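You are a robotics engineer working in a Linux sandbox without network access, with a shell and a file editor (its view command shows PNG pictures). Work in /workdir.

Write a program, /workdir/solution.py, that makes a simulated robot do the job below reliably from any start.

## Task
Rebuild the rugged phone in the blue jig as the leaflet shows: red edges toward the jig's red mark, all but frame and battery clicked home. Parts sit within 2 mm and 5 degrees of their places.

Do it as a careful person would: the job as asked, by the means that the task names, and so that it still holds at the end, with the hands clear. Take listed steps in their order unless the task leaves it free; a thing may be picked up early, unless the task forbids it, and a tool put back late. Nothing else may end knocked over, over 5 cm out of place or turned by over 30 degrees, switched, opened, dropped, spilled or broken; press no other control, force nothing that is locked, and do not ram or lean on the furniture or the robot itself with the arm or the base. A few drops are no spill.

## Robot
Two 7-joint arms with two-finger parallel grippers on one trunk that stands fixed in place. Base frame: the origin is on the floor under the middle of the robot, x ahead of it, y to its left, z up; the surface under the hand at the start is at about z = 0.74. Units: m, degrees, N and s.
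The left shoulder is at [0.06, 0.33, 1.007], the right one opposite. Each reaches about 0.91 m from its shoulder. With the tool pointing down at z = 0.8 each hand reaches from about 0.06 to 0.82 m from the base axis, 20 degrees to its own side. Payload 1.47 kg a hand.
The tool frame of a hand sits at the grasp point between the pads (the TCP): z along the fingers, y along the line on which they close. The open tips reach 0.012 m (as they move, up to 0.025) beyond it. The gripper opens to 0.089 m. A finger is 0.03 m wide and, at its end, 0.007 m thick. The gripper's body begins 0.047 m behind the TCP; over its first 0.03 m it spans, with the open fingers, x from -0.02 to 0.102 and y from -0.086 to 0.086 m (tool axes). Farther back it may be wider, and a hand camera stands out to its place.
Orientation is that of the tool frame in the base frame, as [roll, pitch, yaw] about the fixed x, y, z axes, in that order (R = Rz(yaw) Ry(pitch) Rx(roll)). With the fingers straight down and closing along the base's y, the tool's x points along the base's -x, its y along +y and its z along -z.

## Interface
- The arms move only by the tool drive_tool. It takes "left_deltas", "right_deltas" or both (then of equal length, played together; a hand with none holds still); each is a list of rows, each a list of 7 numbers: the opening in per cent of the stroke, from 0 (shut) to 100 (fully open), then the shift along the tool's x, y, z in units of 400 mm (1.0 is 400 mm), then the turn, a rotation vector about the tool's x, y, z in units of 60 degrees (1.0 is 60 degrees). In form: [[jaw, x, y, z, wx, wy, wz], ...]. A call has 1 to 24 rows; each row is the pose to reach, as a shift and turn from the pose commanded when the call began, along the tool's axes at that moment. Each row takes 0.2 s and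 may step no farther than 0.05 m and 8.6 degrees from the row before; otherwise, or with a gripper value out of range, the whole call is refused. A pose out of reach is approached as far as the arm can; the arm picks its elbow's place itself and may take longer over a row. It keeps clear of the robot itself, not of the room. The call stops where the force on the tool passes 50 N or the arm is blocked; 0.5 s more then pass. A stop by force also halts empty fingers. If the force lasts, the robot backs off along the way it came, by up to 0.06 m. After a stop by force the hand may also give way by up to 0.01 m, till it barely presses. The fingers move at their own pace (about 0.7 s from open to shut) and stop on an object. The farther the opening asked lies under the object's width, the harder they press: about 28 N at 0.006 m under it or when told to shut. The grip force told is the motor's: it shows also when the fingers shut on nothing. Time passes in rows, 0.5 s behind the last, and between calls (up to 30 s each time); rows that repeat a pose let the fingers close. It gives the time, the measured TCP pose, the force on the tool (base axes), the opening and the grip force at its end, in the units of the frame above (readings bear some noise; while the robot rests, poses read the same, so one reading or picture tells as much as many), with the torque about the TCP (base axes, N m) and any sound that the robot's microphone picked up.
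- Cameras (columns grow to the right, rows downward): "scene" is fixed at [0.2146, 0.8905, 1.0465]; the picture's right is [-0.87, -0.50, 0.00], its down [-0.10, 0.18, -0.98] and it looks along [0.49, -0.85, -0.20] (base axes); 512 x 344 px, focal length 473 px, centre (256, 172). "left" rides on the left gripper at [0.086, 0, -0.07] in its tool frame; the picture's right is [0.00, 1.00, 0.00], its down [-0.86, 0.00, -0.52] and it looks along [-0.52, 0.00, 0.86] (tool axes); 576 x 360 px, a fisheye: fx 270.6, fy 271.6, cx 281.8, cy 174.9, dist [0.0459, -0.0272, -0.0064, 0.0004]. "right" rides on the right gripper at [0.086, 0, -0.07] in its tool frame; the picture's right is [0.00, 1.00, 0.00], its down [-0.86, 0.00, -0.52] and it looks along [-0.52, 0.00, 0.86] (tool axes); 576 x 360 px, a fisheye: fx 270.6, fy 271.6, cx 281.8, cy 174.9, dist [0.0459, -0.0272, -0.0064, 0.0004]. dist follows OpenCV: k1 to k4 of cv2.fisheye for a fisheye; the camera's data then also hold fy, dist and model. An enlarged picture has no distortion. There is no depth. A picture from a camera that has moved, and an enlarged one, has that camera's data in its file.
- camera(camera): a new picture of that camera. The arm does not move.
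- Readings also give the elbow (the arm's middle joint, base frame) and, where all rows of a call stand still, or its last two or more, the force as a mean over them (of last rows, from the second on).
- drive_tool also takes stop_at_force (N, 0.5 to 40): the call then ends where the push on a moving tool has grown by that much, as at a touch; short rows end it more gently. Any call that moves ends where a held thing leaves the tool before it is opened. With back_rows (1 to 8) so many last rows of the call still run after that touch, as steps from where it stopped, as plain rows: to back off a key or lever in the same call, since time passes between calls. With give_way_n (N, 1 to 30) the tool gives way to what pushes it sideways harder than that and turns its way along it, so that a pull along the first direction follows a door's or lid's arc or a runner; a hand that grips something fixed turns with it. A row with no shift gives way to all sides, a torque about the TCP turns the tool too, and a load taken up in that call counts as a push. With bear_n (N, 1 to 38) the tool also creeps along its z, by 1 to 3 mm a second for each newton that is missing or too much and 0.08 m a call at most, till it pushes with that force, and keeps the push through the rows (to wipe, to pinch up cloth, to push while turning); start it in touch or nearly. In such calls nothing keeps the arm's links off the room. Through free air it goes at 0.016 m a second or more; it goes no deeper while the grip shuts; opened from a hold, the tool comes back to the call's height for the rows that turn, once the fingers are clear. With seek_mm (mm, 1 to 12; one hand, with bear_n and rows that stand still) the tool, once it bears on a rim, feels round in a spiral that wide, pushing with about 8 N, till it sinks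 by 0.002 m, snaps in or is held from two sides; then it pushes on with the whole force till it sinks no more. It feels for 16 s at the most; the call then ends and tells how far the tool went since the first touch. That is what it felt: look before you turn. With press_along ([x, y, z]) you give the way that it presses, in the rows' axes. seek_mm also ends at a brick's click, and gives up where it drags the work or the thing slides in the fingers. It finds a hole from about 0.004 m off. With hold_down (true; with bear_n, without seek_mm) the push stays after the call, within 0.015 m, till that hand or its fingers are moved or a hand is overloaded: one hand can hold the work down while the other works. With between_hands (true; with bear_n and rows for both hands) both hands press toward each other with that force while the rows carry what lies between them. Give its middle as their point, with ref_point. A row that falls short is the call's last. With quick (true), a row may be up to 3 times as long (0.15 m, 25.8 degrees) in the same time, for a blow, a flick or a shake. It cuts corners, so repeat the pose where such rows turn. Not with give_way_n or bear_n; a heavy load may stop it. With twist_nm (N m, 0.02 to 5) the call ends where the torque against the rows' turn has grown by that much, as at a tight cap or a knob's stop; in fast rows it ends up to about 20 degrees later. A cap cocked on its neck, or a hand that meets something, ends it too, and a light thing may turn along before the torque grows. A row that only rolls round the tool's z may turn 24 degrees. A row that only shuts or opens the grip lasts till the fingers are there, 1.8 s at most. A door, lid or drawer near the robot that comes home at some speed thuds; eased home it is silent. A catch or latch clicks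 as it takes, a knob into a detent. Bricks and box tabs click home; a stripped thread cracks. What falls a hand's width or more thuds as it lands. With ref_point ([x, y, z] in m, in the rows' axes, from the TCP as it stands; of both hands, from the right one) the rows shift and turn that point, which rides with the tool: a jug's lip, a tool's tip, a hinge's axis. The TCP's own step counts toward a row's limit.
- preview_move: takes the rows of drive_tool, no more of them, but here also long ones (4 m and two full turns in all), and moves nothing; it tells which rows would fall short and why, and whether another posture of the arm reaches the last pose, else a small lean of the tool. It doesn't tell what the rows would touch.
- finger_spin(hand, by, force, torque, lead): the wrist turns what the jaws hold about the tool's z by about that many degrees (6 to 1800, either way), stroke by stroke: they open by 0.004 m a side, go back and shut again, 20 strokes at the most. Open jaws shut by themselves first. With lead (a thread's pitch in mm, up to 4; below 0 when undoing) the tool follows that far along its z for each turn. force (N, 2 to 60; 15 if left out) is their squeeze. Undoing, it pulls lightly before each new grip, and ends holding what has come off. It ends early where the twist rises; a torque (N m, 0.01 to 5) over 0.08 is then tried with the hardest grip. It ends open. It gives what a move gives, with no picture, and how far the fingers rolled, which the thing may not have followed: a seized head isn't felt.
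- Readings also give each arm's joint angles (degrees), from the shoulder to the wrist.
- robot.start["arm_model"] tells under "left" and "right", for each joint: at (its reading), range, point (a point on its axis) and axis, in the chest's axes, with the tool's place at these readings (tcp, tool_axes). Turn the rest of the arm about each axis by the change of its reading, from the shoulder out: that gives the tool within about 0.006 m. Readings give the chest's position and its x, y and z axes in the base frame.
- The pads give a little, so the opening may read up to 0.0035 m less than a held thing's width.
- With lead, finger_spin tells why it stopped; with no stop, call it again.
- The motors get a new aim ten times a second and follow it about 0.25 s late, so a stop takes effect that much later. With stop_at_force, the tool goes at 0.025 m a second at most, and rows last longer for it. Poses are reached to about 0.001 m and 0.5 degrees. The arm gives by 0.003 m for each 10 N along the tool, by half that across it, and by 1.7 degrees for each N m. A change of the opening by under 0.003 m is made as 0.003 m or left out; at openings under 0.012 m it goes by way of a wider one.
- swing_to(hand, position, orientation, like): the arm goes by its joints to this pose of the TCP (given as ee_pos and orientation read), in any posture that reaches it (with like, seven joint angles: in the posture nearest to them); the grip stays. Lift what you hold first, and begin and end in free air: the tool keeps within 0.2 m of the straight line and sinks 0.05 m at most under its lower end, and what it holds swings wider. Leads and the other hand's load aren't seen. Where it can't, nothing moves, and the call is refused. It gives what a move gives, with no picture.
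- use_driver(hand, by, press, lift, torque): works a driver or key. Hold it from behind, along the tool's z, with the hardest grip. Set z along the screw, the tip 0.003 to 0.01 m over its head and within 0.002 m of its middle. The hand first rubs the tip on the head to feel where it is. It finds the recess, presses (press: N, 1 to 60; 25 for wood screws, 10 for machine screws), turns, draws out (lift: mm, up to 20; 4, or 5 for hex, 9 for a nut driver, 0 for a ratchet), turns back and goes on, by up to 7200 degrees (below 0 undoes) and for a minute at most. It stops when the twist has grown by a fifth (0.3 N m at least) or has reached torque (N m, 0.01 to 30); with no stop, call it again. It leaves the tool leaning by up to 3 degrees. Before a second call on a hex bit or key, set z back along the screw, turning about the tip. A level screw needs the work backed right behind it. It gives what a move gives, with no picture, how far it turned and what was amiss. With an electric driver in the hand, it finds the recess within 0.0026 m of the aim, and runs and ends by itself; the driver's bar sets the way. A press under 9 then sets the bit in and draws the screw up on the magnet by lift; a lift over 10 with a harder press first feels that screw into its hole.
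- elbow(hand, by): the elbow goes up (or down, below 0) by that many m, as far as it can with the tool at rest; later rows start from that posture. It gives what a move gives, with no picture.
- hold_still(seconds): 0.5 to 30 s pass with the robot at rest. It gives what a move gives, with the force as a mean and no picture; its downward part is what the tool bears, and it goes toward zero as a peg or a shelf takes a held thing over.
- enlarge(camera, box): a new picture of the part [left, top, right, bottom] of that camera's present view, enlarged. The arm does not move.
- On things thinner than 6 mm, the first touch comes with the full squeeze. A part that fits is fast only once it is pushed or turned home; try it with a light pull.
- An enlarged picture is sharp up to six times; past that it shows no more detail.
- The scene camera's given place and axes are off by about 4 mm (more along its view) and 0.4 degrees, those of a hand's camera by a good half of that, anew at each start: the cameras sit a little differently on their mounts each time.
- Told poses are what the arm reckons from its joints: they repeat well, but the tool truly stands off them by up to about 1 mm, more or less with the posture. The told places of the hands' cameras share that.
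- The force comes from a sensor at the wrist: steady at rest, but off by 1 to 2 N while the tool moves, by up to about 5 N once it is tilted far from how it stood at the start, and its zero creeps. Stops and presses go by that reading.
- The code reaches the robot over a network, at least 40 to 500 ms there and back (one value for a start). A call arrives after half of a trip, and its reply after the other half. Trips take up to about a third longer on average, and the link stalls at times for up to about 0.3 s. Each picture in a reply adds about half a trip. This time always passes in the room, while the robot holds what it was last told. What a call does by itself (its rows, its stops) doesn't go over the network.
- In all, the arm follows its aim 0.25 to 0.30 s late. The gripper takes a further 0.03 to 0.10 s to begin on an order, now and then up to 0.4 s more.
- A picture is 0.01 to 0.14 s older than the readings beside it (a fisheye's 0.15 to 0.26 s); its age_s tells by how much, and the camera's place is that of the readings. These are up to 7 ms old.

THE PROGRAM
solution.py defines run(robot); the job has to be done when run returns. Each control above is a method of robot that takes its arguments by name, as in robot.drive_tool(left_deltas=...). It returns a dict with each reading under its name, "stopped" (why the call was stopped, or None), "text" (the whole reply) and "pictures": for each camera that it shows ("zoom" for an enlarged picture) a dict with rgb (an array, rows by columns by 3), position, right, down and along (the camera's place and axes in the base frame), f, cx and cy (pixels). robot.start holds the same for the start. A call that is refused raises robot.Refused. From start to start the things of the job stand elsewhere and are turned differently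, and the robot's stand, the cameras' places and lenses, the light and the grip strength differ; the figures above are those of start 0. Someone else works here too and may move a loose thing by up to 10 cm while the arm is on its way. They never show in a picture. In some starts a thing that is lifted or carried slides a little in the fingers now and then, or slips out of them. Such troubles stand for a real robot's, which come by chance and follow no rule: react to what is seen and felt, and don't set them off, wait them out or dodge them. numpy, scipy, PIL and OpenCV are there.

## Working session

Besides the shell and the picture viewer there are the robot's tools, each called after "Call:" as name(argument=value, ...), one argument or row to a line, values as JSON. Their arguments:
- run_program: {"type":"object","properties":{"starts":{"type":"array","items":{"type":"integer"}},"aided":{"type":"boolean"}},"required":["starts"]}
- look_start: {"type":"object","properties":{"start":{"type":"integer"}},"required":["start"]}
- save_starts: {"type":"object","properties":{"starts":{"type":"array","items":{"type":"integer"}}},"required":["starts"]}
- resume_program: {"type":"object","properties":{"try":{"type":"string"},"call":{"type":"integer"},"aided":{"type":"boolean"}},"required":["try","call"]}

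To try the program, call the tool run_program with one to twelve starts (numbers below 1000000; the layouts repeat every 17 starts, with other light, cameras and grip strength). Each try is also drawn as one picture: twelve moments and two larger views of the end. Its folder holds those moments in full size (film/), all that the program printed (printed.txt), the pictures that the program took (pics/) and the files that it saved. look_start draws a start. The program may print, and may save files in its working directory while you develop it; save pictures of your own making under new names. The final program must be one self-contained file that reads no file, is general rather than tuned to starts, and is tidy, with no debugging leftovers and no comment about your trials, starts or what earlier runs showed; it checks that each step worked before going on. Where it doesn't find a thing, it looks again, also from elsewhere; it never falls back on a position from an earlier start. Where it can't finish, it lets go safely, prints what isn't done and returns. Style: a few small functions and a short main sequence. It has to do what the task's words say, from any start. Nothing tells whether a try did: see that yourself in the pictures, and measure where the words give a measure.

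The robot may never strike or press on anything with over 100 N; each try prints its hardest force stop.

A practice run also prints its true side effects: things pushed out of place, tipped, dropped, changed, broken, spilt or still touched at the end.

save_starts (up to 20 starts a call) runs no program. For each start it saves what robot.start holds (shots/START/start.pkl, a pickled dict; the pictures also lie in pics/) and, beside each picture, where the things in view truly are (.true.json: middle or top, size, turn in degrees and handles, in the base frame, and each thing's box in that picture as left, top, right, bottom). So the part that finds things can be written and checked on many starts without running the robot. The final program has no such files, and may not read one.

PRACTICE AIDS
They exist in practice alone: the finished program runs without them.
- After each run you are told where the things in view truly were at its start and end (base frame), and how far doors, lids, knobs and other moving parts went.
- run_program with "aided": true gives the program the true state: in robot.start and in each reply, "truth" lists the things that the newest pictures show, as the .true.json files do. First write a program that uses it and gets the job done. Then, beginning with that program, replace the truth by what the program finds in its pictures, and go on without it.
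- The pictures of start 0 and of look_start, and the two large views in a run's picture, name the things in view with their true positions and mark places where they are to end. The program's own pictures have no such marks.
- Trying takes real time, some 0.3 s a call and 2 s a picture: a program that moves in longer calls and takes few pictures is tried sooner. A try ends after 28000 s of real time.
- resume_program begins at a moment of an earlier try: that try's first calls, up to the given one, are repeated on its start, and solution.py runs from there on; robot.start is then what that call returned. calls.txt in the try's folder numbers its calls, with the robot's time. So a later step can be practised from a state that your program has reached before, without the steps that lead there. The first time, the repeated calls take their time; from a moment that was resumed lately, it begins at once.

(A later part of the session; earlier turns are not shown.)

```bash
cd /workdir; cat dev/src/f_work.py
```

```text
# ---------------------------------------------------------------- handling

PLAY = 5.0  # how much wider than a part the fingers open


@dataclass
class Grip:
    """The hand's heading against a thing's x axis, and its lean."""
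    turn: float
    lean: float = 0.0


def over(at, grip, opening, height):
    """The hand's pose with the lowest edge of its fingertips at this height over a thing's underside."""
    edge, ahead = (PAD_HALF, (grip.lean - 45) / 10) if grip.lean else (0, 0)  # a leaning pad's corner straddles the middle
    return at @ pose(UP * height, grip.turn) @ pose((ahead, 0, 0), 0, grip.lean) @ pose((edge, 0, tip_length(opening)))


def feel_height(hand, part, grip, opening=0.0):
    """Touches a part's top, and corrects its height by that."""
    top = over(part.at, grip, opening, part.size[2])
    hand.travel(top, opening, stop_at_force=14)
    if not hand.lower(top, beyond=part.at[2, 3] + 4 - TABLE):
        raise Trouble("its top was not felt")
    part.at = shifted(part.at, UP * (hand.pose[2, 3] - top[2, 3]))


def width_of(part, turn):
    return part.size[0 if round(turn / 90) % 2 else 1]


def sight(bench, part, grip, roughly):
    """A loose part's pose, by a touch and a look from just above; unless roughly, it has to lie level."""
    hand, opening = bench.hand, width_of(part, grip.turn) + 14
    feel_height(hand, part, grip)
    bench.level()
    hand.move(over(part.at, grip, opening, part.size[2] + 12))
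    hand.move(jaw=opening, rest=4)
    view = hand.look(part.at[:3, 3] + UP * part.size[2] / 2, part.radius + 10)
    doubt, tilts = (1, 1, 0.1, min(2, part.period), 0.1, 0.1), TILTS if roughly and part.radius > 25 else ()
    at = measure(view, part.shape, part.at, 8, min(6, part.period / 2), doubt, (), tilts, (0.25, 0.62) if roughly else (0.4, 1.05))
    if at is None or hand.snapped:
        raise Trouble("it does not lie loose where it was seen")
    part.at = upright(at)
    return at


def pick(bench, part, grip, roughly=False):
    """Grips and lifts a part; returns its pose in the hand."""
    hand, width = bench.hand, width_of(part, grip.turn)
    at = sight(bench, part, grip, roughly)
    deep = over(at, grip, width, part.grip - 2 * roughly)
    shallow = over(at, grip, width, part.grip + 2.4 + 5 * np.linalg.norm(at[:2, 2]))
    hand.move(over(at, grip, width, part.size[2] + 12), width + PLAY + 2 * roughly, rest=3)
    unloaded = hand.force[2]
    if hand.lower(deep) and hand.pose[2, 3] > shallow[2, 3]:
        raise Trouble("the fingers met something")
    hand.move(raised(hand.aim, hand.pose[2, 3] - 0.5), width - 7, rest=4)
    held = inv(hand.pose) @ at
    if abs(hand.opening - width) > 1.8 or not hand.move(shifted(hand.aim, UP * 12), step=4, stop_at_force=15):
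        raise Trouble("it was not gripped")
    if roughly and part.body and hand.move(rest=3) and hand.force[2] < unloaded - 0.7:
        raise Trouble("what was gripped is too heavy for it")
    part.tried = []
    return pose(held[:3, 3] * [1, 0, 1], 0, -grip.lean) @ pose(yaw=-grip.turn)


def check_hold(hand):
    if not hand.holds:
        raise Trouble("it slipped from the fingers")


def carry(bench, part, held, goal):
    """Takes a held part to above a pose, keeping low till it nears the phone; returns the hand's pose for that."""
    hand, there = bench.hand, goal @ inv(held)
    path = np.linspace((hand.aim @ held)[:3, 3], goal[:3, 3], 20)
    near = (abs(apply(inv(bench.jig.at), path))[:, :2] < np.add((94, 50), part.radius)).all(1)
    low_way = (path[max(0, near.argmax() - 1)] - path[0]) * [1, 1, 0]
    floor = bench.jig.at[2, 3] + (there - goal)[2, 3]
    try:
        hand.travel(pose(hand.aim[:3, 3] + low_way, hand.heading, angles(there)[1]), height=floor + 12.5, step=12)
        hand.travel(there, height=floor + max(15, bench.built.boxes[:, 1, 2].max() + 8), step=12)
        check_hold(hand)
    finally:
        part.at = bench.ground(hand.pose @ held)
    return pose(there[:3, 3], *angles(there)[:2])


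def let_go(hand, rise=14.0):
    hand.move(jaw=max(hand.opening, hand.jaw) + 4.5, rest=3)
    hand.move(shifted(hand.aim, UP * rise), step=5, rest=2)


def within_reach(part, grip):
    return in_reach(raised(over(part.at, grip, 0, part.size[2])))


def drag(bench, part, grip, way):
    """Slides a part this way with the fingertips on its top."""
    hand = bench.hand
    feel_height(hand, part, grip, opening=24 * part.long)
    start = hand.aim
    hand.move(shifted(start, -UP * 3), step=1)
    hand.move(shifted(hand.aim, way), step=4)
    part.at = shifted(part.at, (hand.pose - start)[:3, 3] * [1, 1, 0])
    hand.move(shifted(hand.aim, UP * 15), step=5, rest=1)


def stage(bench, part, grip):
    """Sets a part down on a free spot near the robot."""
    spot = bench.spot = pose(bench.free_spot(), angles(part.at if grip.lean else bench.jig.at)[0])
    held = pick(bench, part, grip, roughly=True)
    bench.hand.lower(shifted(carry(bench, part, held, spot), UP * 2), beyond=8)
    let_go(bench.hand)
    bench.hand.park()
    part.at = spot


def roll(bench, part):
    """Tips a tumbled part over to the right: the hand takes it lying nearly level, and rises beyond upright."""
    hand, turn = bench.hand, 180 * (angles(part.at)[0] > 0)
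    pick(bench, part, Grip(turn, 65), roughly=True)
    end = over(part.at, Grip(turn, -3 - 0.9 * part.size[0]), part.size[1], part.size[0] / 2 + 2)
    hand.move(shifted(end, UP * 8), rest=2)
    hand.lower(end, beyond=6)
    let_go(hand, 25)
    hand.park()


def bring_near(bench, part):
    """Fetches a part with a leaning hand to where the upright hand reaches it."""
    if part.long:
        way = np.zeros(3)
        while not within_reach(replace(part, at=shifted(part.at, way * 0.8)), Grip(0)):
            way[0] -= 5
        drag(bench, part, Grip(-angles(part.at)[0], 30), way)
    else:
        x, y, _ = apply(inv(part.at), SHOULDER)
        grips = [Grip(90 * round(np.arctan2(-y, -x) * 2 / np.pi), lean) for lean in (20, 26, 32, 38, 44)]
        stage(bench, part, next((grip for grip in grips if within_reach(part, grip)), grips[-1]))


def crowding(points, part, grip):
    """How much of these obstacles reaches into the fingers' place in a grip."""
    opening = width_of(part, grip.turn) + PLAY
    x, y, z = apply(inv(over(pose(), grip, opening, part.grip) @ pose(-UP * tip_length(opening))), points).T
    depth = np.min([PAD_HALF - abs(x), opening / 2 + 7 + 0.45 * z - abs(y), z - 1.5], axis=0)
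    return np.clip(depth + 0.5, 0, 3).sum() / 20


def way_out(points, part):
    """The level direction that leads a part away from these obstacles."""
    half = np.divide(part.size[:2], 2)
    offsets = points[:, :2].clip(-half, half) - points[:, :2]
    push = points[:, 2].clip(0, 5) / (np.linalg.norm(offsets, axis=1) + 2) ** 3 @ offsets
    return part.at[:3, :2] @ push / max(np.linalg.norm(push), 1e-9)


def loosen(bench, part):
    """Moves a part to where it can be gripped as usual, in the way that has the most room; False if there is no need."""
    views = [bench.overhead(part.at[:3, 3], part.radius + 36, aside) for aside in (-ASIDE, ASIDE)]
    points, grips = obstacles(views, bench.white, part), [Grip(best_turn(bench, part, part.turn))]
    if not part.long:
        grips.append(Grip(best_turn(bench, part, part.turn + 90)))
        grips += [Grip(turn, lean) for turn in (0, 90, 180, 270) for lean in (20, 45) if within_reach(part, Grip(turn, lean))
                  and (lean < 30 or abs(wrap(angles(part.at)[0] + turn)) > 50)]  # else the wrist would flip

    def cost(way, grip):
        failures = sum(4 * ((grip.turn - other.turn) % 180 == 0) + 8 * (grip == other) for done, other in part.tried if done is way)
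        return {None: 0, stage: 3, drag: 8 if part.long else 20}[way] + grip.lean / 15 + crowding(points, part, grip) + failures

    choices = [(None, grips[0])] * part.is_upright + [(way, grip) for way in (stage, drag) for grip in grips]
    way, grip = min(choices, key=lambda choice: cost(*choice))
    part.tried.append((way, grip))
    if way is stage:
        stage(bench, part, grip)
    elif way is drag:
        sight(bench, part, grip, roughly=True)
        drag(bench, part, grip, 20 * way_out(points, part))
    return way is not None


def compare(bench, part, guess, reach, doubt=(1, 1, 0.1, 2, 0.3, 0.3)):
    """A part's pose (None if it is not seen) and its seat's, both from one picture."""
    seat = bench.jig.at @ pose(part.seat)
    view = bench.hand.look((seat[:3, 3] + guess[:3, 3]) / 2 + UP * part.size[2] / 2, part.radius + 20)
    swing, tilts = min(2 * doubt[3], part.period / 2), LEVEL if part.radius > 18 else ()
    at = measure(view, part.shape, guess, reach, swing, doubt, [(bench.built, bench.jig.at)], tilts)
    cover = [(part.shape, guess if at is None else at)]
    jig = measure(view, bench.built, bench.jig.at, 3, 0, (1, 1, 0.1, 0.2, 0.05, 0.05), cover)
    return at, seat if jig is None else jig @ pose(part.seat)


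def miss(part, at, seat):
    """The level move that takes a part to its seat, and the farthest that any of its edges has to go."""
    turn = wrap(angles(seat)[0] - angles(at)[0], part.period)
    move = pose(seat[:3, 3] * [1, 1, 0], turn) @ pose(-at[:3, 3] * [1, 1, 0])
    return move, apart(seat, at) + abs(np.radians(turn)) * part.size[0] / 2


def place(bench, part, held):
    """Lines a held part up over its seat, sets it down, corrects what is still amiss, and lets go."""
    hand, seat = bench.hand, bench.jig.at @ pose(part.seat)
    hand.lower(shifted(carry(bench, part, held, shifted(seat, UP * part.rest)), UP * 8))
    bench.level()
    for touches in range(5):
        check_hold(hand)
        at, seat = compare(bench, part, hand.pose @ held, 6, (1, 1, 0.1, 0.4, 0.3, 0.3))
        at = hand.pose @ held if at is None else at
        held, gap = inv(hand.pose) @ at, (at - seat)[2, 3] - part.rest
        move, distance = miss(part, at, seat)
        if hand.snapped or touches == 4 or touches and distance + max(gap, 0) / 2 < 1:
            break
        home = move @ pose(hand.pose[:3, 3] - UP * gap, angles(hand.pose)[0])
        if touches:
            hand.move(shifted(hand.aim, UP * 3))
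        hand.move(raised(home, hand.aim[2, 3]), rest=3)
        hand.lower(home, beyond=4)
    let_go(hand)
    part.at = shifted(seat, UP * part.rest)


def press(bench, part):
    """Presses a part that lies on its seat with shut fingertips until it is home."""
    hand = bench.hand
    hand.move(jaw=hand.jaw + 10, rest=3)
    at, seat = compare(bench, part, part.at, 6)
    if at is not None and miss(part, at, seat)[1] > 2:
        part.at = upright(at)
        raise Trouble("it lies beside its seat")
    top = over(seat, Grip(hand.lengthwise(seat)), 0, part.size[2] + part.rest)
    hand.move(shifted(top, UP * 12), jaw=0, rest=4)
    hand.lower(top, beyond=5)
    level = -3 < hand.pose[2, 3] - top[2, 3] < 1 + part.clicks
    if part.clicks and level:
        hand.push(46)
    hand.move(shifted(top, UP * 14), step=5, rest=1)
    if not (hand.snapped if part.clicks else level):
        raise Trouble("it did not go home")


def best_turn(bench, part, turn):
    """This turn of the grip or the opposite one: that which suits the wrist and keeps the camera toward the jig."""
    def cost(turn):
        grip = part.at @ pose(yaw=turn)
        strain = max(0, abs(unwound(angles(grip)[0]) - 20) - 125)
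        return np.linalg.norm(apply(grip, LENS)[:2] - bench.jig.at[:2, 3]) + 30 * strain

    return min(turn, turn + 180, key=cost)


def prepare(bench, part):
    """Makes one move with a part that is out of reach, tumbled or hemmed in; False if it needs none."""
    if not within_reach(part, Grip(part.turn)):
        bring_near(bench, part)
    elif apart(part.at, bench.spot) > 45:
        return part.tried is not None and loosen(bench, part)
    elif part.is_upright:
        return False
    elif abs(wrap(angles(part.at)[0] - 90, 180)) < 25:
        roll(bench, part)
    else:
        stage(bench, part, Grip(best_turn(bench, part, 0)))
    return True


def fetch(bench, part):
    """Finds and picks a part; returns its pose in the hand."""
    for _ in range(8):
        seen = bench.locate(part)
        seen.at = sighted = raised(seen.at, bench.ground(seen.at)[2, 3])
        try:
            if not prepare(bench, seen):
                return pick(bench, seen, Grip(best_turn(bench, seen, seen.turn)))
        except Trouble:
            bench.misled, bench.spot = bench.misled + [sighted], pose()
            raise
        finally:
            part.at, part.tried = seen.at, seen.tried or []
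    raise Trouble("it could not be laid ready")


def install(bench, part):
    hand = bench.hand
    if not hand.snapped:
        place(bench, part, fetch(bench, part))
    if not hand.snapped:
        press(bench, part)
    bench.built += part.shape.at(part.seat)
    hand.snapped, bench.misled = False, []


def withdraw(hand):
    """Sets down what is in the hand, and parks the arm."""
    if hand.holds:
        hand.lower(shifted(hand.aim, -UP * 4), beyond=70)
        let_go(hand)
    hand.park()


def persist(bench, part, step):
    """Repeats a step till it works."""
    for _ in range(14):
        try:
            return step()
        except Trouble as trouble:
            print(f"{part.name}: {trouble}")
            withdraw(bench.hand)
    raise Trouble(f"no way was found to deal with the {part.name}")


def run(robot):
    bench, todo = Bench(robot), parts()
    try:
        persist(bench, bench.jig, bench.calibrate)
        bench.take_stock(todo)
        while todo:
            persist(bench, todo[0], lambda: install(bench, todo[0]))
            todo.pop(0)
    except (Trouble, robot.Refused) as trouble:
        print(f"Stopped: {trouble}. Not fitted: {', '.join(part.name for part in todo)}.")
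    withdraw(bench.hand)
```

```bash
cd /workdir; cat dev/src/c_view.py dev/src/d_hand.py
```

```text
# ---------------------------------------------------------------- seeing

def tip_length(opening):
    """How far the fingertips reach beyond the grasp point."""
    return np.interp(opening, [0, 9.6, 17.7, 30.7, 45, 57.7, 70.7, 88.7], [24.1, 25, 25.2, 24.9, 23.6, 21.8, 18.4, 12.1])


def hand_boxes(opening):
    """The gripper as boxes in its own axes."""
    tip = -tip_length(opening)
    shape = solid(0, 0, 80, 172, 44, 80)
    for sign in (1, -1):
        for thickness, above_tip in ((7.5, -0.5), (15, 9), (45, 30)):
            shape += solid(0, sign * (opening / 2 + 0.3 + thickness / 2), 33, thickness, tip + above_tip, 47)
    return shape.boxes


def hidden(eye, points, boxes):
    """Which points have a box between them and the eye."""
    ray = eye - points + 1e-9
    out = np.zeros(len(points), bool)
    for low, high in boxes:
        a, b = (low - points) / ray, (high - points) / ray
        out |= np.minimum(a, b).max(1).clip(0) < np.maximum(a, b).min(1).clip(None, 1)
    return out


class View:
    """An enlarged picture with the poses of its camera and of the hand."""

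    def __init__(self, picture, hand, opening, mount):
        self.rgb = picture["rgb"]
        self.image = cv2.GaussianBlur(np.sqrt(self.rgb.astype(np.float32) * 255), (0, 0), 0.8)
        self.focal, self.centre = picture["f"], np.array([picture["cx"], picture["cy"]]) - 0.5
        self.hand, self.opening = hand, opening
        camera = pose(np.array(picture["position"]) * 1000)
        camera[:3, :3] = np.transpose([picture["right"], picture["down"], picture["along"]])
        self.camera = camera @ mount

    def pixels(self, points, nudge=np.eye(4)):
        seen = apply(inv(self.camera @ nudge), points)
        return self.centre + self.focal * seen[..., :2] / np.maximum(seen[..., 2:], 1)

    def sample(self, pixels):
        pixels = pixels.astype(np.float32)
        return cv2.remap(self.image, pixels[..., 0], pixels[..., 1], cv2.INTER_LINEAR, borderMode=cv2.BORDER_REPLICATE)

    def margin(self, pixels):
        """How many pixels lie between these and the picture's border."""
        return np.minimum(pixels, np.array(self.rgb.shape[1::-1]) - 1 - pixels).min(-1)

    def visible(self, shape, at, others=()):
        """Which edge samples of a shape at this pose are in sight; others are (shape, pose) pairs in the way."""
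        eye, points = self.camera[:3, 3], apply(at, shape.edges[:, :3])
        toward = ((apply(inv(at), eye) - shape.edges[:, :3]) * shape.edges[:, 3:6]).sum(1)
        good = (toward - 15) * shape.edges[:, 6] >= 0
        good &= self.margin(self.pixels(points)) > 8
        for boxes, m in [(hand_boxes(self.opening), self.hand), (shape.boxes, at)] + [(s.boxes, m) for s, m in others]:
            good[good] = ~hidden(apply(inv(m), eye), apply(inv(m), points[good]), boxes)
        return good


class Plan:
    """A picture laid on a level square around a middle, and the directions of its edges (as doubled angles)."""

    def __init__(self, view, middle, half, resolution):
        self.half, self.resolution = half, resolution
        rows, columns = (np.indices((2 * half + 1,) * 2) - half) * resolution
        self.points = middle + np.dstack([columns, rows, 0 * rows])
        pixels = view.pixels(self.points)
        self.image = view.sample(pixels)
        dx, dy = (cv2.Sobel(self.image, cv2.CV_32F, *d, scale=0.125) for d in ((1, 0), (0, 1)))
        power = (dx * dx + dy * dy).sum(2)
        strength = (view.margin(pixels) > 4) / (0.6 * power + 0.6 * cv2.GaussianBlur(power, (0, 0), 1.5) + 12)
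        tensor = np.dstack([(dx * dx - dy * dy).sum(2), 2 * (dx * dy).sum(2)]) * strength[..., None]
        self.edges = cv2.GaussianBlur(tensor.astype(np.float32), (0, 0), 0.7)

    def squares(self):
        """Each cell's squared distance from the middle."""
        return ((np.indices(self.image.shape[:2]) - self.half) ** 2).sum(0) * self.resolution ** 2

    def around(self, values, inner, outer):
        """The mean of these values over a ring round each cell."""
        reach = int(outer / self.resolution) + 1
        distance = np.hypot(*np.ogrid[-reach:reach + 1, -reach:reach + 1]) * self.resolution
        ring = np.float32((distance >= inner) & (distance <= outer))
        return cv2.filter2D(values.astype(np.float32), -1, ring / ring.sum())

    def clutter(self, inner, outer):
        return self.around(np.linalg.norm(self.edges, axis=2), inner, outer)

    def off_colour(self, tint, white, inner, outer):
        """How far the colour round each cell lies from a tint; about 1 at the tolerance."""
        colour = self.around(100 * np.log((self.image + 1) / white), inner, outer)
        colour = colour @ np.float32([[1 / 3, 1, 0], [1 / 3, -1, -1], [1 / 3, 0, 1]])
        return np.linalg.norm((colour - tint) / (np.abs(tint) * [0.25, 0.4, 0.4] + [25, 7, 7]), axis=2)


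def search(view, shape, guess, reach, turns, resolution, others=(), penalty=None, keep=1):
    """The best (score, pose) matches of a shape within reach of a guess and at these turns from it."""
    eye, middle = view.camera[:3, 3], guess[:3, 3] + UP * np.median(shape.edges[:, 2])
    size = int((np.linalg.norm(shape.edges[:, :2], axis=1).max() + np.ptp(shape.edges[:, 2])) / resolution) + 4
    span = int(reach / resolution)
    plan = Plan(view, middle, span + size, resolution)
    best, best_turn = np.full((2 * span + 1,) * 2, -1.0), np.zeros((2 * span + 1,) * 2)
    seen = shape.edges[view.visible(shape, guess, others)]
    for turn in turns:
        at = guess @ pose(yaw=turn)
        edges = shape.edges[view.visible(shape, at, others)] if abs(turn) > 10 else seen
        rays = apply(at, edges[:, :3]) - eye
        cells = np.rint((eye + rays * (middle[2] - eye[2]) / rays[:, 2:] - middle) / resolution).astype(int)
        cells = cells.clip(-size, size) + size
        double = 2 * (np.arctan2(edges[:, 4], edges[:, 3]) + np.radians(angles(at)[0]))
        template = np.zeros((2 * size + 1, 2 * size + 1, 2), np.float32)
        np.add.at(template, (cells[:, 1], cells[:, 0]), np.c_[np.cos(double), np.sin(double)])
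        score = cv2.matchTemplate(plan.edges, template, cv2.TM_CCORR) / max(len(edges), 30)
        best_turn[score > best] = turn
        best = np.maximum(best, score)
    if penalty:
        best -= penalty(plan)[size:-size, size:-size]
    found = []
    for _ in range(keep):
        row, column = np.unravel_index(best.argmax(), best.shape)
        offset = np.array([column - span, row - span, 0]) * resolution
        found.append((best[row, column], shifted(guess, offset) @ pose(yaw=best_turn[row, column])))
        cv2.circle(best, (int(column), int(row)), size // 2, -1.0, -1)
    return found


def nearest_edges(view, start, ahead, reach):
    """The picture's edges across these short lines, within reach (pixels): places, normals and weights."""
    along = (ahead - start) / np.linalg.norm(ahead - start, axis=1, keepdims=True)
    normal = along[:, ::-1] * [1, -1]
    across = np.arange(-reach - 1, reach + 1.1, 0.5)
    grid = (start[:, None, None] + normal[:, None, None] * across[:, None, None]
            + along[:, None, None] * np.arange(-2, 3)[:, None])
    profile = view.sample(grid.reshape(len(start), -1, 2)).reshape(len(start), len(across), 5, 3).mean(2)
    slope = np.linalg.norm(profile[:, 2:] - profile[:, :-2], axis=2)
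    before, here, after, across = slope[:, :-2], slope[:, 1:-1], slope[:, 2:], across[2:-2]
    merit = here * (here >= before) * (here > after) * np.exp(-(across / reach) ** 2)
    pick = np.arange(len(start)), merit.argmax(1)
    bend = np.minimum(before[pick] - 2 * here[pick] + after[pick], -1e-6)
    offset = across[pick[1]] + np.clip(0.25 * (before[pick] - after[pick]) / bend, -0.5, 0.5)
    return start + normal * offset[:, None], normal, np.clip(here[pick] / 6 - 0.3, 0, 1) * (merit[pick] > 0)


def nudge(values):
    return pose(values[:3], *values[3:])


def fit(views, shape, guess, doubt, others=(), reaches=(6, 4, 3, 2, 2)):
    """Lays a shape on the pictures' edges.

    doubt tells how far x, y, z, yaw, lean and roll may lie from the guess; six more free the camera's mount.
    Returns the pose, the share of the samples that lie on an edge, and the correction of the mount.
    """
    seen = [(view, shape.edges[view.visible(shape, guess, others)]) for view in views]
    seen = [(view, edges) for view, edges in seen if len(edges) > 8]
    if not seen:
        return guess, 0.0, np.eye(4)
    values, free = np.zeros(12), len(doubt)

    def project(values, slide=0.0):
        at, mount = guess @ nudge(values[:6]), nudge(values[6:])
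        return [view.pixels(apply(at, edges[:, :3] + slide * np.cross(UP, edges[:, 3:6])), mount) for view, edges in seen]

    for reach in reaches:
        lines = zip(seen, project(values), project(values, 0.1))
        place, normal, weight = map(np.concatenate, zip(*(nearest_edges(v, a, b, reach) for (v, _), a, b in lines)))
        now = np.vstack(project(values))
        slopes = np.transpose([((np.vstack(project(values + 0.01 * axis)) - now) * normal).sum(1) * 100
                               for axis in np.eye(12)[:free]])
        miss, change, prior = ((place - now) * normal).sum(1), np.zeros(free), 4 / np.square(doubt)
        for _ in range(4):
            trust = weight / (1 + ((miss - slopes @ change) / (reach / 3)) ** 2)
            change = np.linalg.solve(slopes.T * trust @ slopes + np.diag(prior), slopes.T * trust @ miss - prior * values[:free])
        values[:free] += change
    tolerance = max(1.2, 0.2 * views[0].focal / np.linalg.norm((views[0].camera - guess)[:3, 3]))
    share = np.mean((weight > 0.2) & (abs(miss - slopes @ change) < tolerance))
    return guess @ nudge(values[:6]), share, nudge(values[6:])


# ---------------------------------------------------------------- moving

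FLIP = np.diag([1.0, -1, -1, 1])
OPEN, CLEAR_HEIGHT, PAD_HALF = 89.0, 818.0, 15.3
SIDE_GIVE = 0.15  # mm for each N
SHOULDER = np.array([60.0, 330, 1007])
PARK = np.array([400.0, 400, 1030])
LENS = np.array([86.0, 0, 70])
LENS_AXES = np.array([[0, -1, 0], [-0.857, 0, 0.515], [-0.515, 0, -0.857]])


def in_reach(goal):
    """Whether the left arm gets its hand to a pose with the elbow still bent."""
    shoulder = apply(inv(goal), SHOULDER)
    return np.hypot(np.hypot(*shoulder[:2]) - 76, shoulder[2] - 247) < 636


def unwound(heading):
    """A heading within half a turn of the middle of the wrist's range."""
    return wrap(heading - 20) + 20


def raised(goal, height=CLEAR_HEIGHT):
    return shifted(goal, UP * max(0.0, height - goal[2, 3]))


class Hand:
    """One arm, moved by absolute poses, and its camera."""

    def __init__(self, robot, side):
        self.robot, self.side, self.snapped, self.mount = robot, side, False, np.eye(4)
        self.fisheye = robot.camera(camera=side)["pictures"][side]
        self.begin(robot.start)

    def begin(self, reply):
        """Goes on from the pose that this reply tells."""
        self.read(reply)
        self.aim, self.jaw = self.pose, self.opening
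        self.heading = unwound(angles(self.pose)[0])

    def read(self, reply):
        self.reply = reply
        tool = pose(np.array(reply[self.side + "_ee_pos"]) * 1000)
        tool[:3, :3] = Rotation.from_euler("xyz", reply[self.side + "_orientation"], degrees=True).as_matrix()
        self.pose, self.opening = tool @ FLIP, reply[self.side + "_grip_width"] * 1000
        self.force = np.array(reply.get(self.side + "_mean force") or reply[self.side + "_force"])
        self.holds = reply[self.side + "_grasp_force"] > 5 and self.opening > 2
        self.joints = reply[self.side + "_joint angles"]
        self.snapped |= any(line.startswith("heard") and "snap" in line for line in reply.get("text", "").splitlines())

    def move(self, goal=None, jaw=None, step=40.0, rest=0, **options):
        """Goes straight to a pose, in rows of this step. False if it was stopped or fell short."""
        goal = self.aim if goal is None else goal
        self.jaw = self.jaw if jaw is None else jaw
        start = np.r_[self.aim[:3, 3], self.heading, angles(self.aim)[1:]]
        way = np.r_[goal[:3, 3], angles(goal)] - start
        way[3] = wrap(way[3]) if abs(wrap(way[3])) < 15 else unwound(angles(goal)[0]) - self.heading
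        count = int(max(1, np.linalg.norm(way[:3]) / step + 0.99, np.linalg.norm(way[3:]) / 7 + 0.99))
        stations = [start + way * min(1, (i + 1) / count) for i in range(count + rest)]
        for done in range(0, len(stations), 20):
            batch = stations[done:done + 20]
            rows = [self.row(pose(s[:3], *s[3:])) for s in batch]
            self.read(self.robot.drive_tool(**{self.side + "_deltas": rows}, **options))
            self.aim, self.heading = pose(batch[-1][:3], *batch[-1][3:]), batch[-1][3]
            if self.reply["stopped"] or "out of reach" in self.reply["text"]:
                share = (self.pose[:3, 3] - start[:3]) @ way[:3] / max(way[:3] @ way[:3], 1e-6)
                end = start + way * np.clip(share, 0, 1)
                self.aim, self.heading = pose(end[:3], *end[3:]), end[3]
                if "stop_at_force" not in options:
                    self.settle(0)
                return False
        if rest and abs(self.force[2]) < 3:
            self.settle(0.5)
        return True

    def settle(self, play):
        """Takes the measured pose as the commanded one, but for this much play."""
        turns = angles(self.pose) + np.clip(wrap(angles(self.aim) - angles(self.pose)), -0.7 * play, 0.7 * play)
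        self.heading += wrap(turns[0] - self.heading)
        self.aim = pose(self.pose[:3, 3] + np.clip((self.aim - self.pose)[:3, 3], -play, play), *turns)

    def park(self):
        """Goes up out of the way, and brings the wrist, and if it can the shoulder, to the middle of their ranges."""
        self.move(raised(self.aim, 950), step=15)
        self.move(pose(PARK, *angles(self.aim)))
        for arm in ((-60, -40, 40, 130), self.joints[:4]):
            with suppress(self.robot.Refused):
                return self.begin(self.robot.swing_to(hand=self.side, position=(PARK / 1000).tolist(),
                                                      orientation=[180, 0, 0], like=[*arm, 0, 70, -25]))

    def flipped(self):
        return self.joints[1] < 0

    def lengthwise(self, at):
        """The turn, 0 or 180, that lays the pads along a thing's x axis with the lesser roll of the wrist."""
        return 180 * (abs(wrap(self.heading - angles(at)[0])) > 135)

    def travel(self, goal, jaw=None, height=CLEAR_HEIGHT, **options):
        """Rises clear of the work and goes across to a pose, or to above it."""
        risen = self.aim[2, 3] > height - 1 or self.move(raised(self.aim, height), step=15)
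        if not (risen and self.move(raised(goal, height), jaw, rest=3, **options)):
            raise Trouble("the hand was stopped on its way")

    def lower(self, goal, beyond=0.0):
        """Goes down to a pose, then slowly this much beyond it. True if it met something."""
        near = shifted(goal, UP * (4 if beyond else 0))
        if self.aim[2, 3] > near[2, 3] and not self.move(near, step=4, rest=0 if beyond else 2, stop_at_force=4):
            return True
        return bool(beyond) and not self.move(shifted(goal, -UP * beyond), step=1, stop_at_force=2.5)

    def push(self, most):
        """Pushes straight down from a touch, steering against sideways forces, till a snap or this force."""
        start, zero, drift = self.pose, self.force, np.zeros(3)
        for _ in range(25):
            load = self.force - zero
            if self.snapped or load[2] > most:
                break
            side = (SIDE_GIVE * load + (start - self.pose)[:3, 3]) * [1, 1, 0]
            drift += 0.35 * side
            if not self.move(shifted(self.aim, 0.8 * side + drift - UP * np.clip(0.3 * (most + 1 - load[2]), 0.5, 1.6)), rest=3):
                break
        self.move(start, step=5)

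    def row(self, goal):
        delta = inv(self.aim @ FLIP) @ goal @ FLIP
        turn = Rotation.from_matrix(delta[:3, :3]).as_rotvec(degrees=True)
        return [float(v) for v in (np.clip(self.jaw / 0.89, 0, 100), *(delta[:3, 3] / 400), *(turn / 60))]

    def look(self, place, radius):
        """An enlarged picture of what lies within this radius of a place."""
        x, y, z = ray = LENS_AXES @ (apply(inv(self.pose), place) - LENS)
        eye = self.fisheye
        scale = eye["f"] * np.arctan2(np.hypot(x, y), z) / max(np.hypot(x, y), 1e-6)
        size = np.array(eye["rgb"].shape[1::-1])
        half = np.clip(eye["f"] * np.arctan2(radius, np.linalg.norm(ray)), 45, size[1] / 2)
        middle = np.clip([eye["cx"] + scale * x, eye["cy"] + scale * y], half, size - half)
        box = [int(v) for v in (*(middle - half), *(middle + half))]
        picture = self.robot.enlarge(camera=self.side, box=box)["pictures"]["zoom"]
        return View(picture, self.pose, self.opening, self.mount)
```

```bash
cd /workdir; cat dev/t_dbg.py; cat dev/lib.py; cat dev/mk.sh; sed -n 1,400p runs/055_start57/calls.txt | cut -c1-110 | sed -n 50,110p
```

```text
import pickle, time, builtins
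np.set_printoptions(suppress=True,precision=2,linewidth=200)
HOMES=(); LOG=[]; _F=open('dbg.txt','w'); CUR=['jig']; _H=[None]; _N=[0]
def say(*a): builtins.print(*a,file=_F,flush=True)
def print(*a): say('!!',*a); builtins.print(*a)
def six(m): return np.r_[m[:3,3],angles(m)]
_look=Hand.look
def look(self,place,radius):
    v=_look(self,place,radius); v.idx=len(LOG)
    LOG.append(dict(rgb=cv2.imencode('.jpg',v.rgb,[1,97,cv2.IMWRITE_JPEG_SAMPLING_FACTOR,cv2.IMWRITE_JPEG_SAMPLING_FACTOR_444])[1],f=v.focal,centre=v.centre,hand=v.hand,opening=v.opening,camera=v.camera,mount=self.mount,tag='%d %s'%(v.idx,CUR[0]),fits=[]))
    return v
Hand.look=look
_read=Hand.read
def read(self,reply):
    _read(self,reply); _H[0]=self; heard=[l for l in reply.get('text','').splitlines() if l.startswith('heard')]
    if self.side=='left' and (heard or reply['stopped'] or abs(reply['left_force'][2])>4 or 'reach' in reply['text']):
        say('    t%.0f'%reply['clock'],six(self.pose).round(1),'F',self.force.round(1),'w%.1f'%self.opening,*heard,str(reply['stopped']).split('): ')[-1].replace('the force on the tool changed by as much as was asked; the commanded pose now lies on the row\'s line, as far along as the tool got','touch')[:70])
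Hand.read=read
_search=search
def search(view,*a,**k):
    r=_search(view,*a,**k); search.last=r[0][0]; return r
_fit=fit
def fit(views,shape,guess,*a,**k):
    r=_fit(views,shape,guess,*a,**k); fit.last=r[1]
    if len(views)>1: say('  fit',six(r[0]),'%.2f'%r[1],six(r[2]))
    return r
_measure=measure
def measure(view,shape,guess,*a,**k):
    r=_measure(view,shape,guess,*a,**k)
    if r is None:
        say('  #%d measure FAILED %.2f %.2f'%(view.idx,search.last,fit.last)); LOG[view.idx]['fits'].append((shape.edges,shape.boxes,guess,guess)); return r
    LOG[view.idx]['fits'].append((shape.edges,shape.boxes,guess,r))
    say('  #%d measure'%view.idx,six(r),'d',six(inv(guess)@r)[:4],'%.2f %.2f'%(search.last,fit.last)); return r
_rec=recognise
def recognise(view,white,part,guess,reach,*a,**k):
    r=_rec(view,white,part,guess,reach,*a,**k)
    if reach<50: say('  rec #%d'%view.idx,*([] if part.is_upright else ['F%dx%d'%part.size[:2]]),' | '.join('%.2f %s'%(s,six(m)[:4].round()) for s,m in r[:2]))
    else: ALL.extend(r)
    return r
ALL=[]; _likely=Bench.likely
def likely(self,part):
    ALL.clear(); r=_likely(self,part); say('  rec all',' | '.join('%.2f %s'%(s,six(m)[:4].round()) for s,m in sorted(ALL,key=lambda q:-q[0]) if any(m is x for x in r))); return r
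Bench.likely=likely
_miss=miss
def miss(part,at,seat):
    r=_miss(part,at,seat); say('  miss %.2f'%r[1],six(inv(seat)@at)); return r
def _wrap(name):
    f=globals()[name]
    def g(*a,**k):
        part=a[1]; CUR[0]=part.name.split()[-1]+' '+name
        say(('\n== ' if name=='install' else ' ')+name,part.name,'t%.0f'%_H[0].reply['clock'],'J',np.round(_H[0].reply['left_joint angles']),*a[2:3] if name in('pick','drag','stage','shove') else ())
        r=f(*a,**k)
        if name=='feel_height': say('  z %.2f'%part.at[2,3])
        if name=='press':
            h=a[0].hand
            for turn in HOMES:
                h.move(pose(h.aim[:3,3],angles(a[0].jig.at)[0]+turn),jaw=min(88,width_of(part,turn)+14),rest=4)
                say('  HOME',turn); CUR[0]=part.name.split()[-1]+' home'; q=compare(a[0],part,a[0].jig.at@pose(part.seat),3)
                if q[0] is not None: miss(part,*q)
        if name=='pick': say('  held',six(r),'w%.1f'%_H[0].opening,'F',_H[0].force,'before',_FB[0])
        return r
    globals()[name]=g
for _n in ('pick','place','press','feel_height','drag','stage','loosen','roll'):
    if _n in globals(): _wrap(_n)
_run=run
def run(robot):
    t=time.time()
    try: _run(robot)
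    except Exception as e:
        import traceback; say(traceback.format_exc()); builtins.print('CRASH',repr(e)[:150])
    finally:
        pickle.dump(LOG,open('log.pkl','wb')); say('real',time.time()-t,'cpu',time.process_time())

_level=Bench.level
def level(self):
    n=len(self.heights); _level(self)
    if len(self.heights)>n: say('  heights',self.heights)
Bench.level=level

_persist=persist
def persist(bench,part,step):
    CUR[0]=part.name.split()[-1]; say('\n== install',part.name,'t%.0f'%_H[0].reply['clock'],'J',np.round(_H[0].reply['left_joint angles']))
    return _persist(bench,part,step)
_obst=obstacles
def obstacles(views,white,part):
    r=_obst(views,white,part); LOG[-1]['stereo']=(part.name,part.at.copy(),white); say('  stereo #%d'%(len(LOG)-1),len(r),
        ' | '.join(' '.join('%.0f'%crowding(r,part,Grip(t,l)) for t in (0,90,180,270)) for l in (0,20,45))); return r

_locate=Bench.locate
def locate(self,part):
    r=_locate(self,part); say('  LOCATED','upright' if r.is_upright else 'TUMBLED %s'%(r.size,),six(r.at)[:4].round()); return r
Bench.locate=locate
_park=Hand.park
def park(self):
    _park(self); say('  parked',np.round(self.joints))
Hand.park=park
_ts=Bench.take_stock
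def take_stock(self,parts):
    t=time.process_time(); _ts(self,parts); say('  stock cpu',time.process_time()-t)
Bench.take_stock=take_stock

_FB=[0]; _lower=Hand.lower
def lower(self,goal,beyond=0.0):
    if not beyond: _FB[0]=self.force
    return _lower(self,goal,beyond)
Hand.lower=lower
import glob,pickle
exec(''.join(open(f).read() for f in sorted(glob.glob('/workdir/dev/src/*.py'))))
from tk import mont,gam,grid
np.set_printoptions(suppress=True,precision=2,linewidth=200)
def mkview(d,mount=np.eye(4)):
    if 'camera' in d:
        c=d['camera']; p=dict(rgb=d['rgb'],f=d['f'],cx=d['centre'][0]+.5,cy=d['centre'][1]+.5,position=c[:3,3]/1000,right=c[:3,0],down=c[:3,1],along=c[:3,2]); v=View(p,d['hand'],d['opening'],mount)
    else:
        H=np.eye(4)
        if 'tcp' in d: H[:3,:3]=d['R']; H[:3,3]=d['tcp']; H=H@FLIP
        else:
            A=np.array([d['right'],d['down'],d['along']]); H[:3,:3]=A.T@LENS_AXES; H[:3,3]=np.array(d['position'])*1000-H[:3,:3]@LENS
        v=View(d,H,d.get('w',88.7),mount)
    v.tag=d.get('tag'); return v
def loadlog(run,mount=np.eye(4)): return [mkview(d,mount) for d in pickle.load(open(glob.glob('/workdir/runs/%03d_*/log.pkl'%run)[0],'rb'))]
def six(m): return np.r_[m[:3,3],angles(m)]
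def draw(v,items,scale=1.0,others=()):
    im=cv2.resize(gam(v.rgb),None,fx=scale,fy=scale,interpolation=cv2.INTER_CUBIC if scale>1 else cv2.INTER_AREA)
    for k,(s,m) in enumerate(items):
        e=s.edges[v.visible(s,m,[o for o in list(items)+list(others) if o[0] is not s])]
        for q in (v.pixels(apply(m,e[:,:3]))+.5)*scale-.5: cv2.circle(im,tuple(int(a*16) for a in q),12,[(0,255,0),(255,0,255),(0,255,255)][k%3],-1,cv2.LINE_AA,4)
    cv2.putText(im,str(v.tag),(4,14),0,0.45,(255,255,0),1)
    return im
import json
def loadrun(run,start,mount=np.eye(4)): return [mkview(d,mount) for d in pickle.load(open('/workdir/runs/%03d_start%d/log.pkl'%(run,start),'rb'))]
def truth(s):
    T={}
    for f in glob.glob(f'/workdir/shots/{s}/pics/*.true.json'):
        for t in json.load(open(f))['things']: T[t['name']]=pose((t['centre'][0]*1000,t['centre'][1]*1000,t['foot_top_z'][0]*1000),t['yaw']+180)
    if 'finger sensor' not in T: T['finger sensor']=T['card hatch']@pose((52,0,0))
    if 'vibration motor' not in T: T['vibration motor']=T['lens cover']@pose((52,0,0))
    if 'earpiece' not in T: T['earpiece']=T['large shield']@pose((52,0,0))
    return T
def mosaic(views,x0,x1,y0,y1,res,z=755):
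    X,Y=np.meshgrid(np.arange(x1,x0,-res),np.arange(y1,y0,-res),indexing='ij'); G=np.dstack([X,Y,0*X+z])
    out=np.zeros(G.shape,np.uint8); best=np.zeros(X.shape)
    for v in views:
        p=v.pixels(G).astype(np.float32); m=v.margin(p); im=cv2.remap(v.rgb,p[...,0],p[...,1],cv2.INTER_LINEAR)
        out[m>best]=im[m>best]; best=np.maximum(best,m)
    return out
def loaddbg(run,start='*'):
    out=[]
    for d in pickle.load(open(glob.glob('/workdir/runs/%03d_start%s/log.pkl'%(run,start))[0],'rb')):
        d['rgb']=cv2.imdecode(d['rgb'],1); v=mkview(d); v.fits=[(Shape(e,b),g,r) for e,b,g,r in d['fits']]; v.mount=d['mount']; out.append(v)
    return out
class loaddbg:
    def __init__(self,run,start='*'): self.L=pickle.load(open(glob.glob('/workdir/runs/%03d_start%s/log.pkl'%(run,start))[0],'rb'))
    def __len__(self): return len(self.L)
    def __getitem__(self,i):
        if isinstance(i,slice): return [self[k] for k in range(*i.indices(len(self.L)))]
        d=dict(self.L[i]); d['rgb']=cv2.imdecode(d['rgb'],1); v=mkview(d); v.fits=[(Shape(e,b),g,r) for e,b,g,r in d['fits']]; v.mount=d['mount']; return v
#!/bin/bash
cd /workdir/dev; (for f in src/*.py; do cat $f; done; [ -n "$1" ] && for f in "$@"; do cat $f; done) > ../solution.py; python -m pyflakes ../solution.py 2>/dev/null | head; python -c "import ast;ast.parse(open('/workdir/solution.py').read())"
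50 96.2 s drive_tool
51 98.7 s drive_tool
52 100.3 s drive_tool
53 101.6 s drive_tool
54 103.4 s drive_tool
55 137.5 s drive_tool
56 137.6 s enlarge
57 141.9 s drive_tool
58 142.0 s enlarge
59 144.3 s drive_tool
60 144.4 s enlarge
61 146.7 s drive_tool
62 146.8 s enlarge
63 149.1 s drive_tool
64 149.2 s enlarge
65 151.5 s drive_tool
66 151.6 s enlarge
67 153.9 s drive_tool
68 154.0 s enlarge
69 156.3 s drive_tool
70 156.4 s enlarge
71 158.8 s drive_tool
72 158.9 s enlarge
73 160.7 s drive_tool
74 160.8 s enlarge
75 163.1 s drive_tool
76 163.2 s enlarge
77 165.5 s drive_tool
78 165.6 s enlarge
79 167.9 s drive_tool
80 168.0 s enlarge
81 169.5 s drive_tool
82 169.7 s enlarge
83 171.9 s drive_tool
84 172.1 s enlarge
85 174.3 s drive_tool
86 174.5 s enlarge
87 176.8 s drive_tool
88 176.9 s enlarge
89 191.8 s drive_tool
90 191.9 s enlarge
91 201.2 s drive_tool
92 203.8 s drive_tool
93 206.7 s drive_tool
94 207.6 s drive_tool
95 209.8 s drive_tool
96 209.9 s enlarge
97 213.3 s drive_tool
98 214.9 s drive_tool
99 216.5 s swing_to
100 218.8 s drive_tool
101 218.9 s enlarge
102 222.0 s drive_tool
103 222.1 s enlarge
104 224.2 s drive_tool
105 224.3 s enlarge
106 235.5 s drive_tool
107 238.2 s drive_tool
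108 241.0 s drive_tool
109 241.8 s drive_tool
110 244.1 s drive_tool
```

```bash
cd /workdir; cat > /tmp/m.py <<'E'
import sys,glob,cv2,numpy as np
sys.path.insert(0,'/workdir/dev')
from tk import mont,gam
run,cols,size=sys.argv[1],int(sys.argv[2]),int(sys.argv[3])
ims=[]
for n in sys.argv[4:]:
    f=glob.glob(f'/workdir/runs/{run}/pics/{int(n):03d}_*.png')[0]
    im=cv2.imread(f); im=cv2.resize(im,(size,size),interpolation=cv2.INTER_AREA); cv2.putText(im,n,(4,14),0,0.5,(0,255,255),1); ims.append(im)
while len(ims)%cols: ims.append(ims[0]*0)
cv2.imwrite('/tmp/a.png',np.vstack([np.hstack(ims[i:i+cols]) for i in range(0,len(ims),cols)]))
E
python /tmp/m.py 055_start57 4 350 44 47 50 52 56 88 90 96; ls runs/055_start57/pics | sed -n 40,60p | tr '\n' ' '
```

```text
042_zoom.png 045_zoom.json 045_zoom.png 048_zoom.json 048_zoom.png 052_zoom.json 052_zoom.png 055_zoom.json 055_zoom.png 057_zoom.json 057_zoom.png 060_zoom.json 060_zoom.png 070_zoom.json 070_zoom.png 072_zoom.json 072_zoom.png 074_zoom.json 074_zoom.png 077_zoom.json 077_zoom.png Traceback (most recent call last):
  File "/tmp/m.py", line 7, in <module>
    f=glob.glob(f'/workdir/runs/{run}/pics/{int(n):03d}_*.png')[0]
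      ~~~~~~~~~~~~~~~~~~~~~~~~~~~~~~~~~~~~~~~~~~~~~~~~~~~~~~~~~^^^
IndexError: list index out of range
```

View /tmp/a.png

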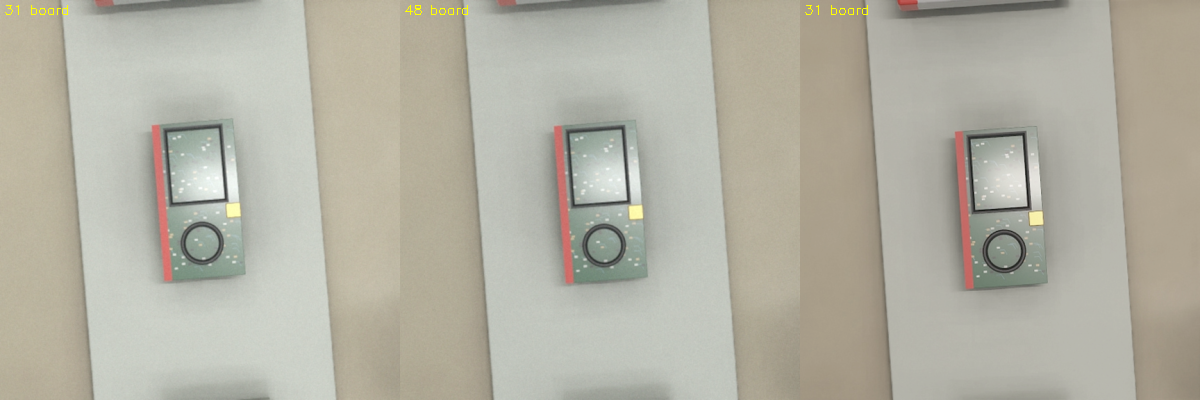

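```bash
cd /workdir; ls runs/055_start57/pics | grep png | sed 's/_.*//' | head -100| tr '\n' ' '; echo; ls runs/055_start53/pics | grep png | sed 's/_.*//' | head -100| tr '\n' ' '; cat runs/055_start57/pics/042_zoom.json
```

```text
000 000 000 001 003 010 012 014 017 019 021 024 026 028 031 033 035 038 040 042 045 048 052 055 057 060 070 072 074 077 079 081 083 086 088 090 092 095 097 099 101 104 106 109 116 122 124 126 133 139 141 143 146 153 173 180 186 188 190 197 203 205 207 209 216 228 230 232 239 250 252 254 261 266 268 270 273 279 291 293 295 302 313 315 317 323 329 331 333 335 341 359 372 377 379 381 388 393 395 397 
000 000 000 001 003 009 011 014 016 018 021 023 025 028 030 032 035 037 039 042 044 047 050 052 054 057 059 061 064 066 068 071 073 075 078 080 082 085 088 092 094 097 099 108 115 121 123 125 139 152 156 160 164 169 173 179 181 183 190 200 205 209 213 217 226 228 230 236 241 243 246 248 254 266 268 270 276 286 288 290 296 302 304 306 308 315 333 339 350 353 357 361 366 369 371 377 382 384 387 389 {"position": [0.6574, 0.34, 1.0944], "right": [-0.0019, -1.0, -0.0013], "down": [-1.0, 0.0019, 0.0006], "along": [-0.0006, 0.0013, -1.0], "f": 867.8, "cx": 293.2, "cy": 659.0, "age_s": 0.231}
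```

```bash
cd /workdir; python /tmp/m.py 055_start57 4 350 48 52 55 57 60 106 109 116 122 124 126 133
```

```text
(no output)
```

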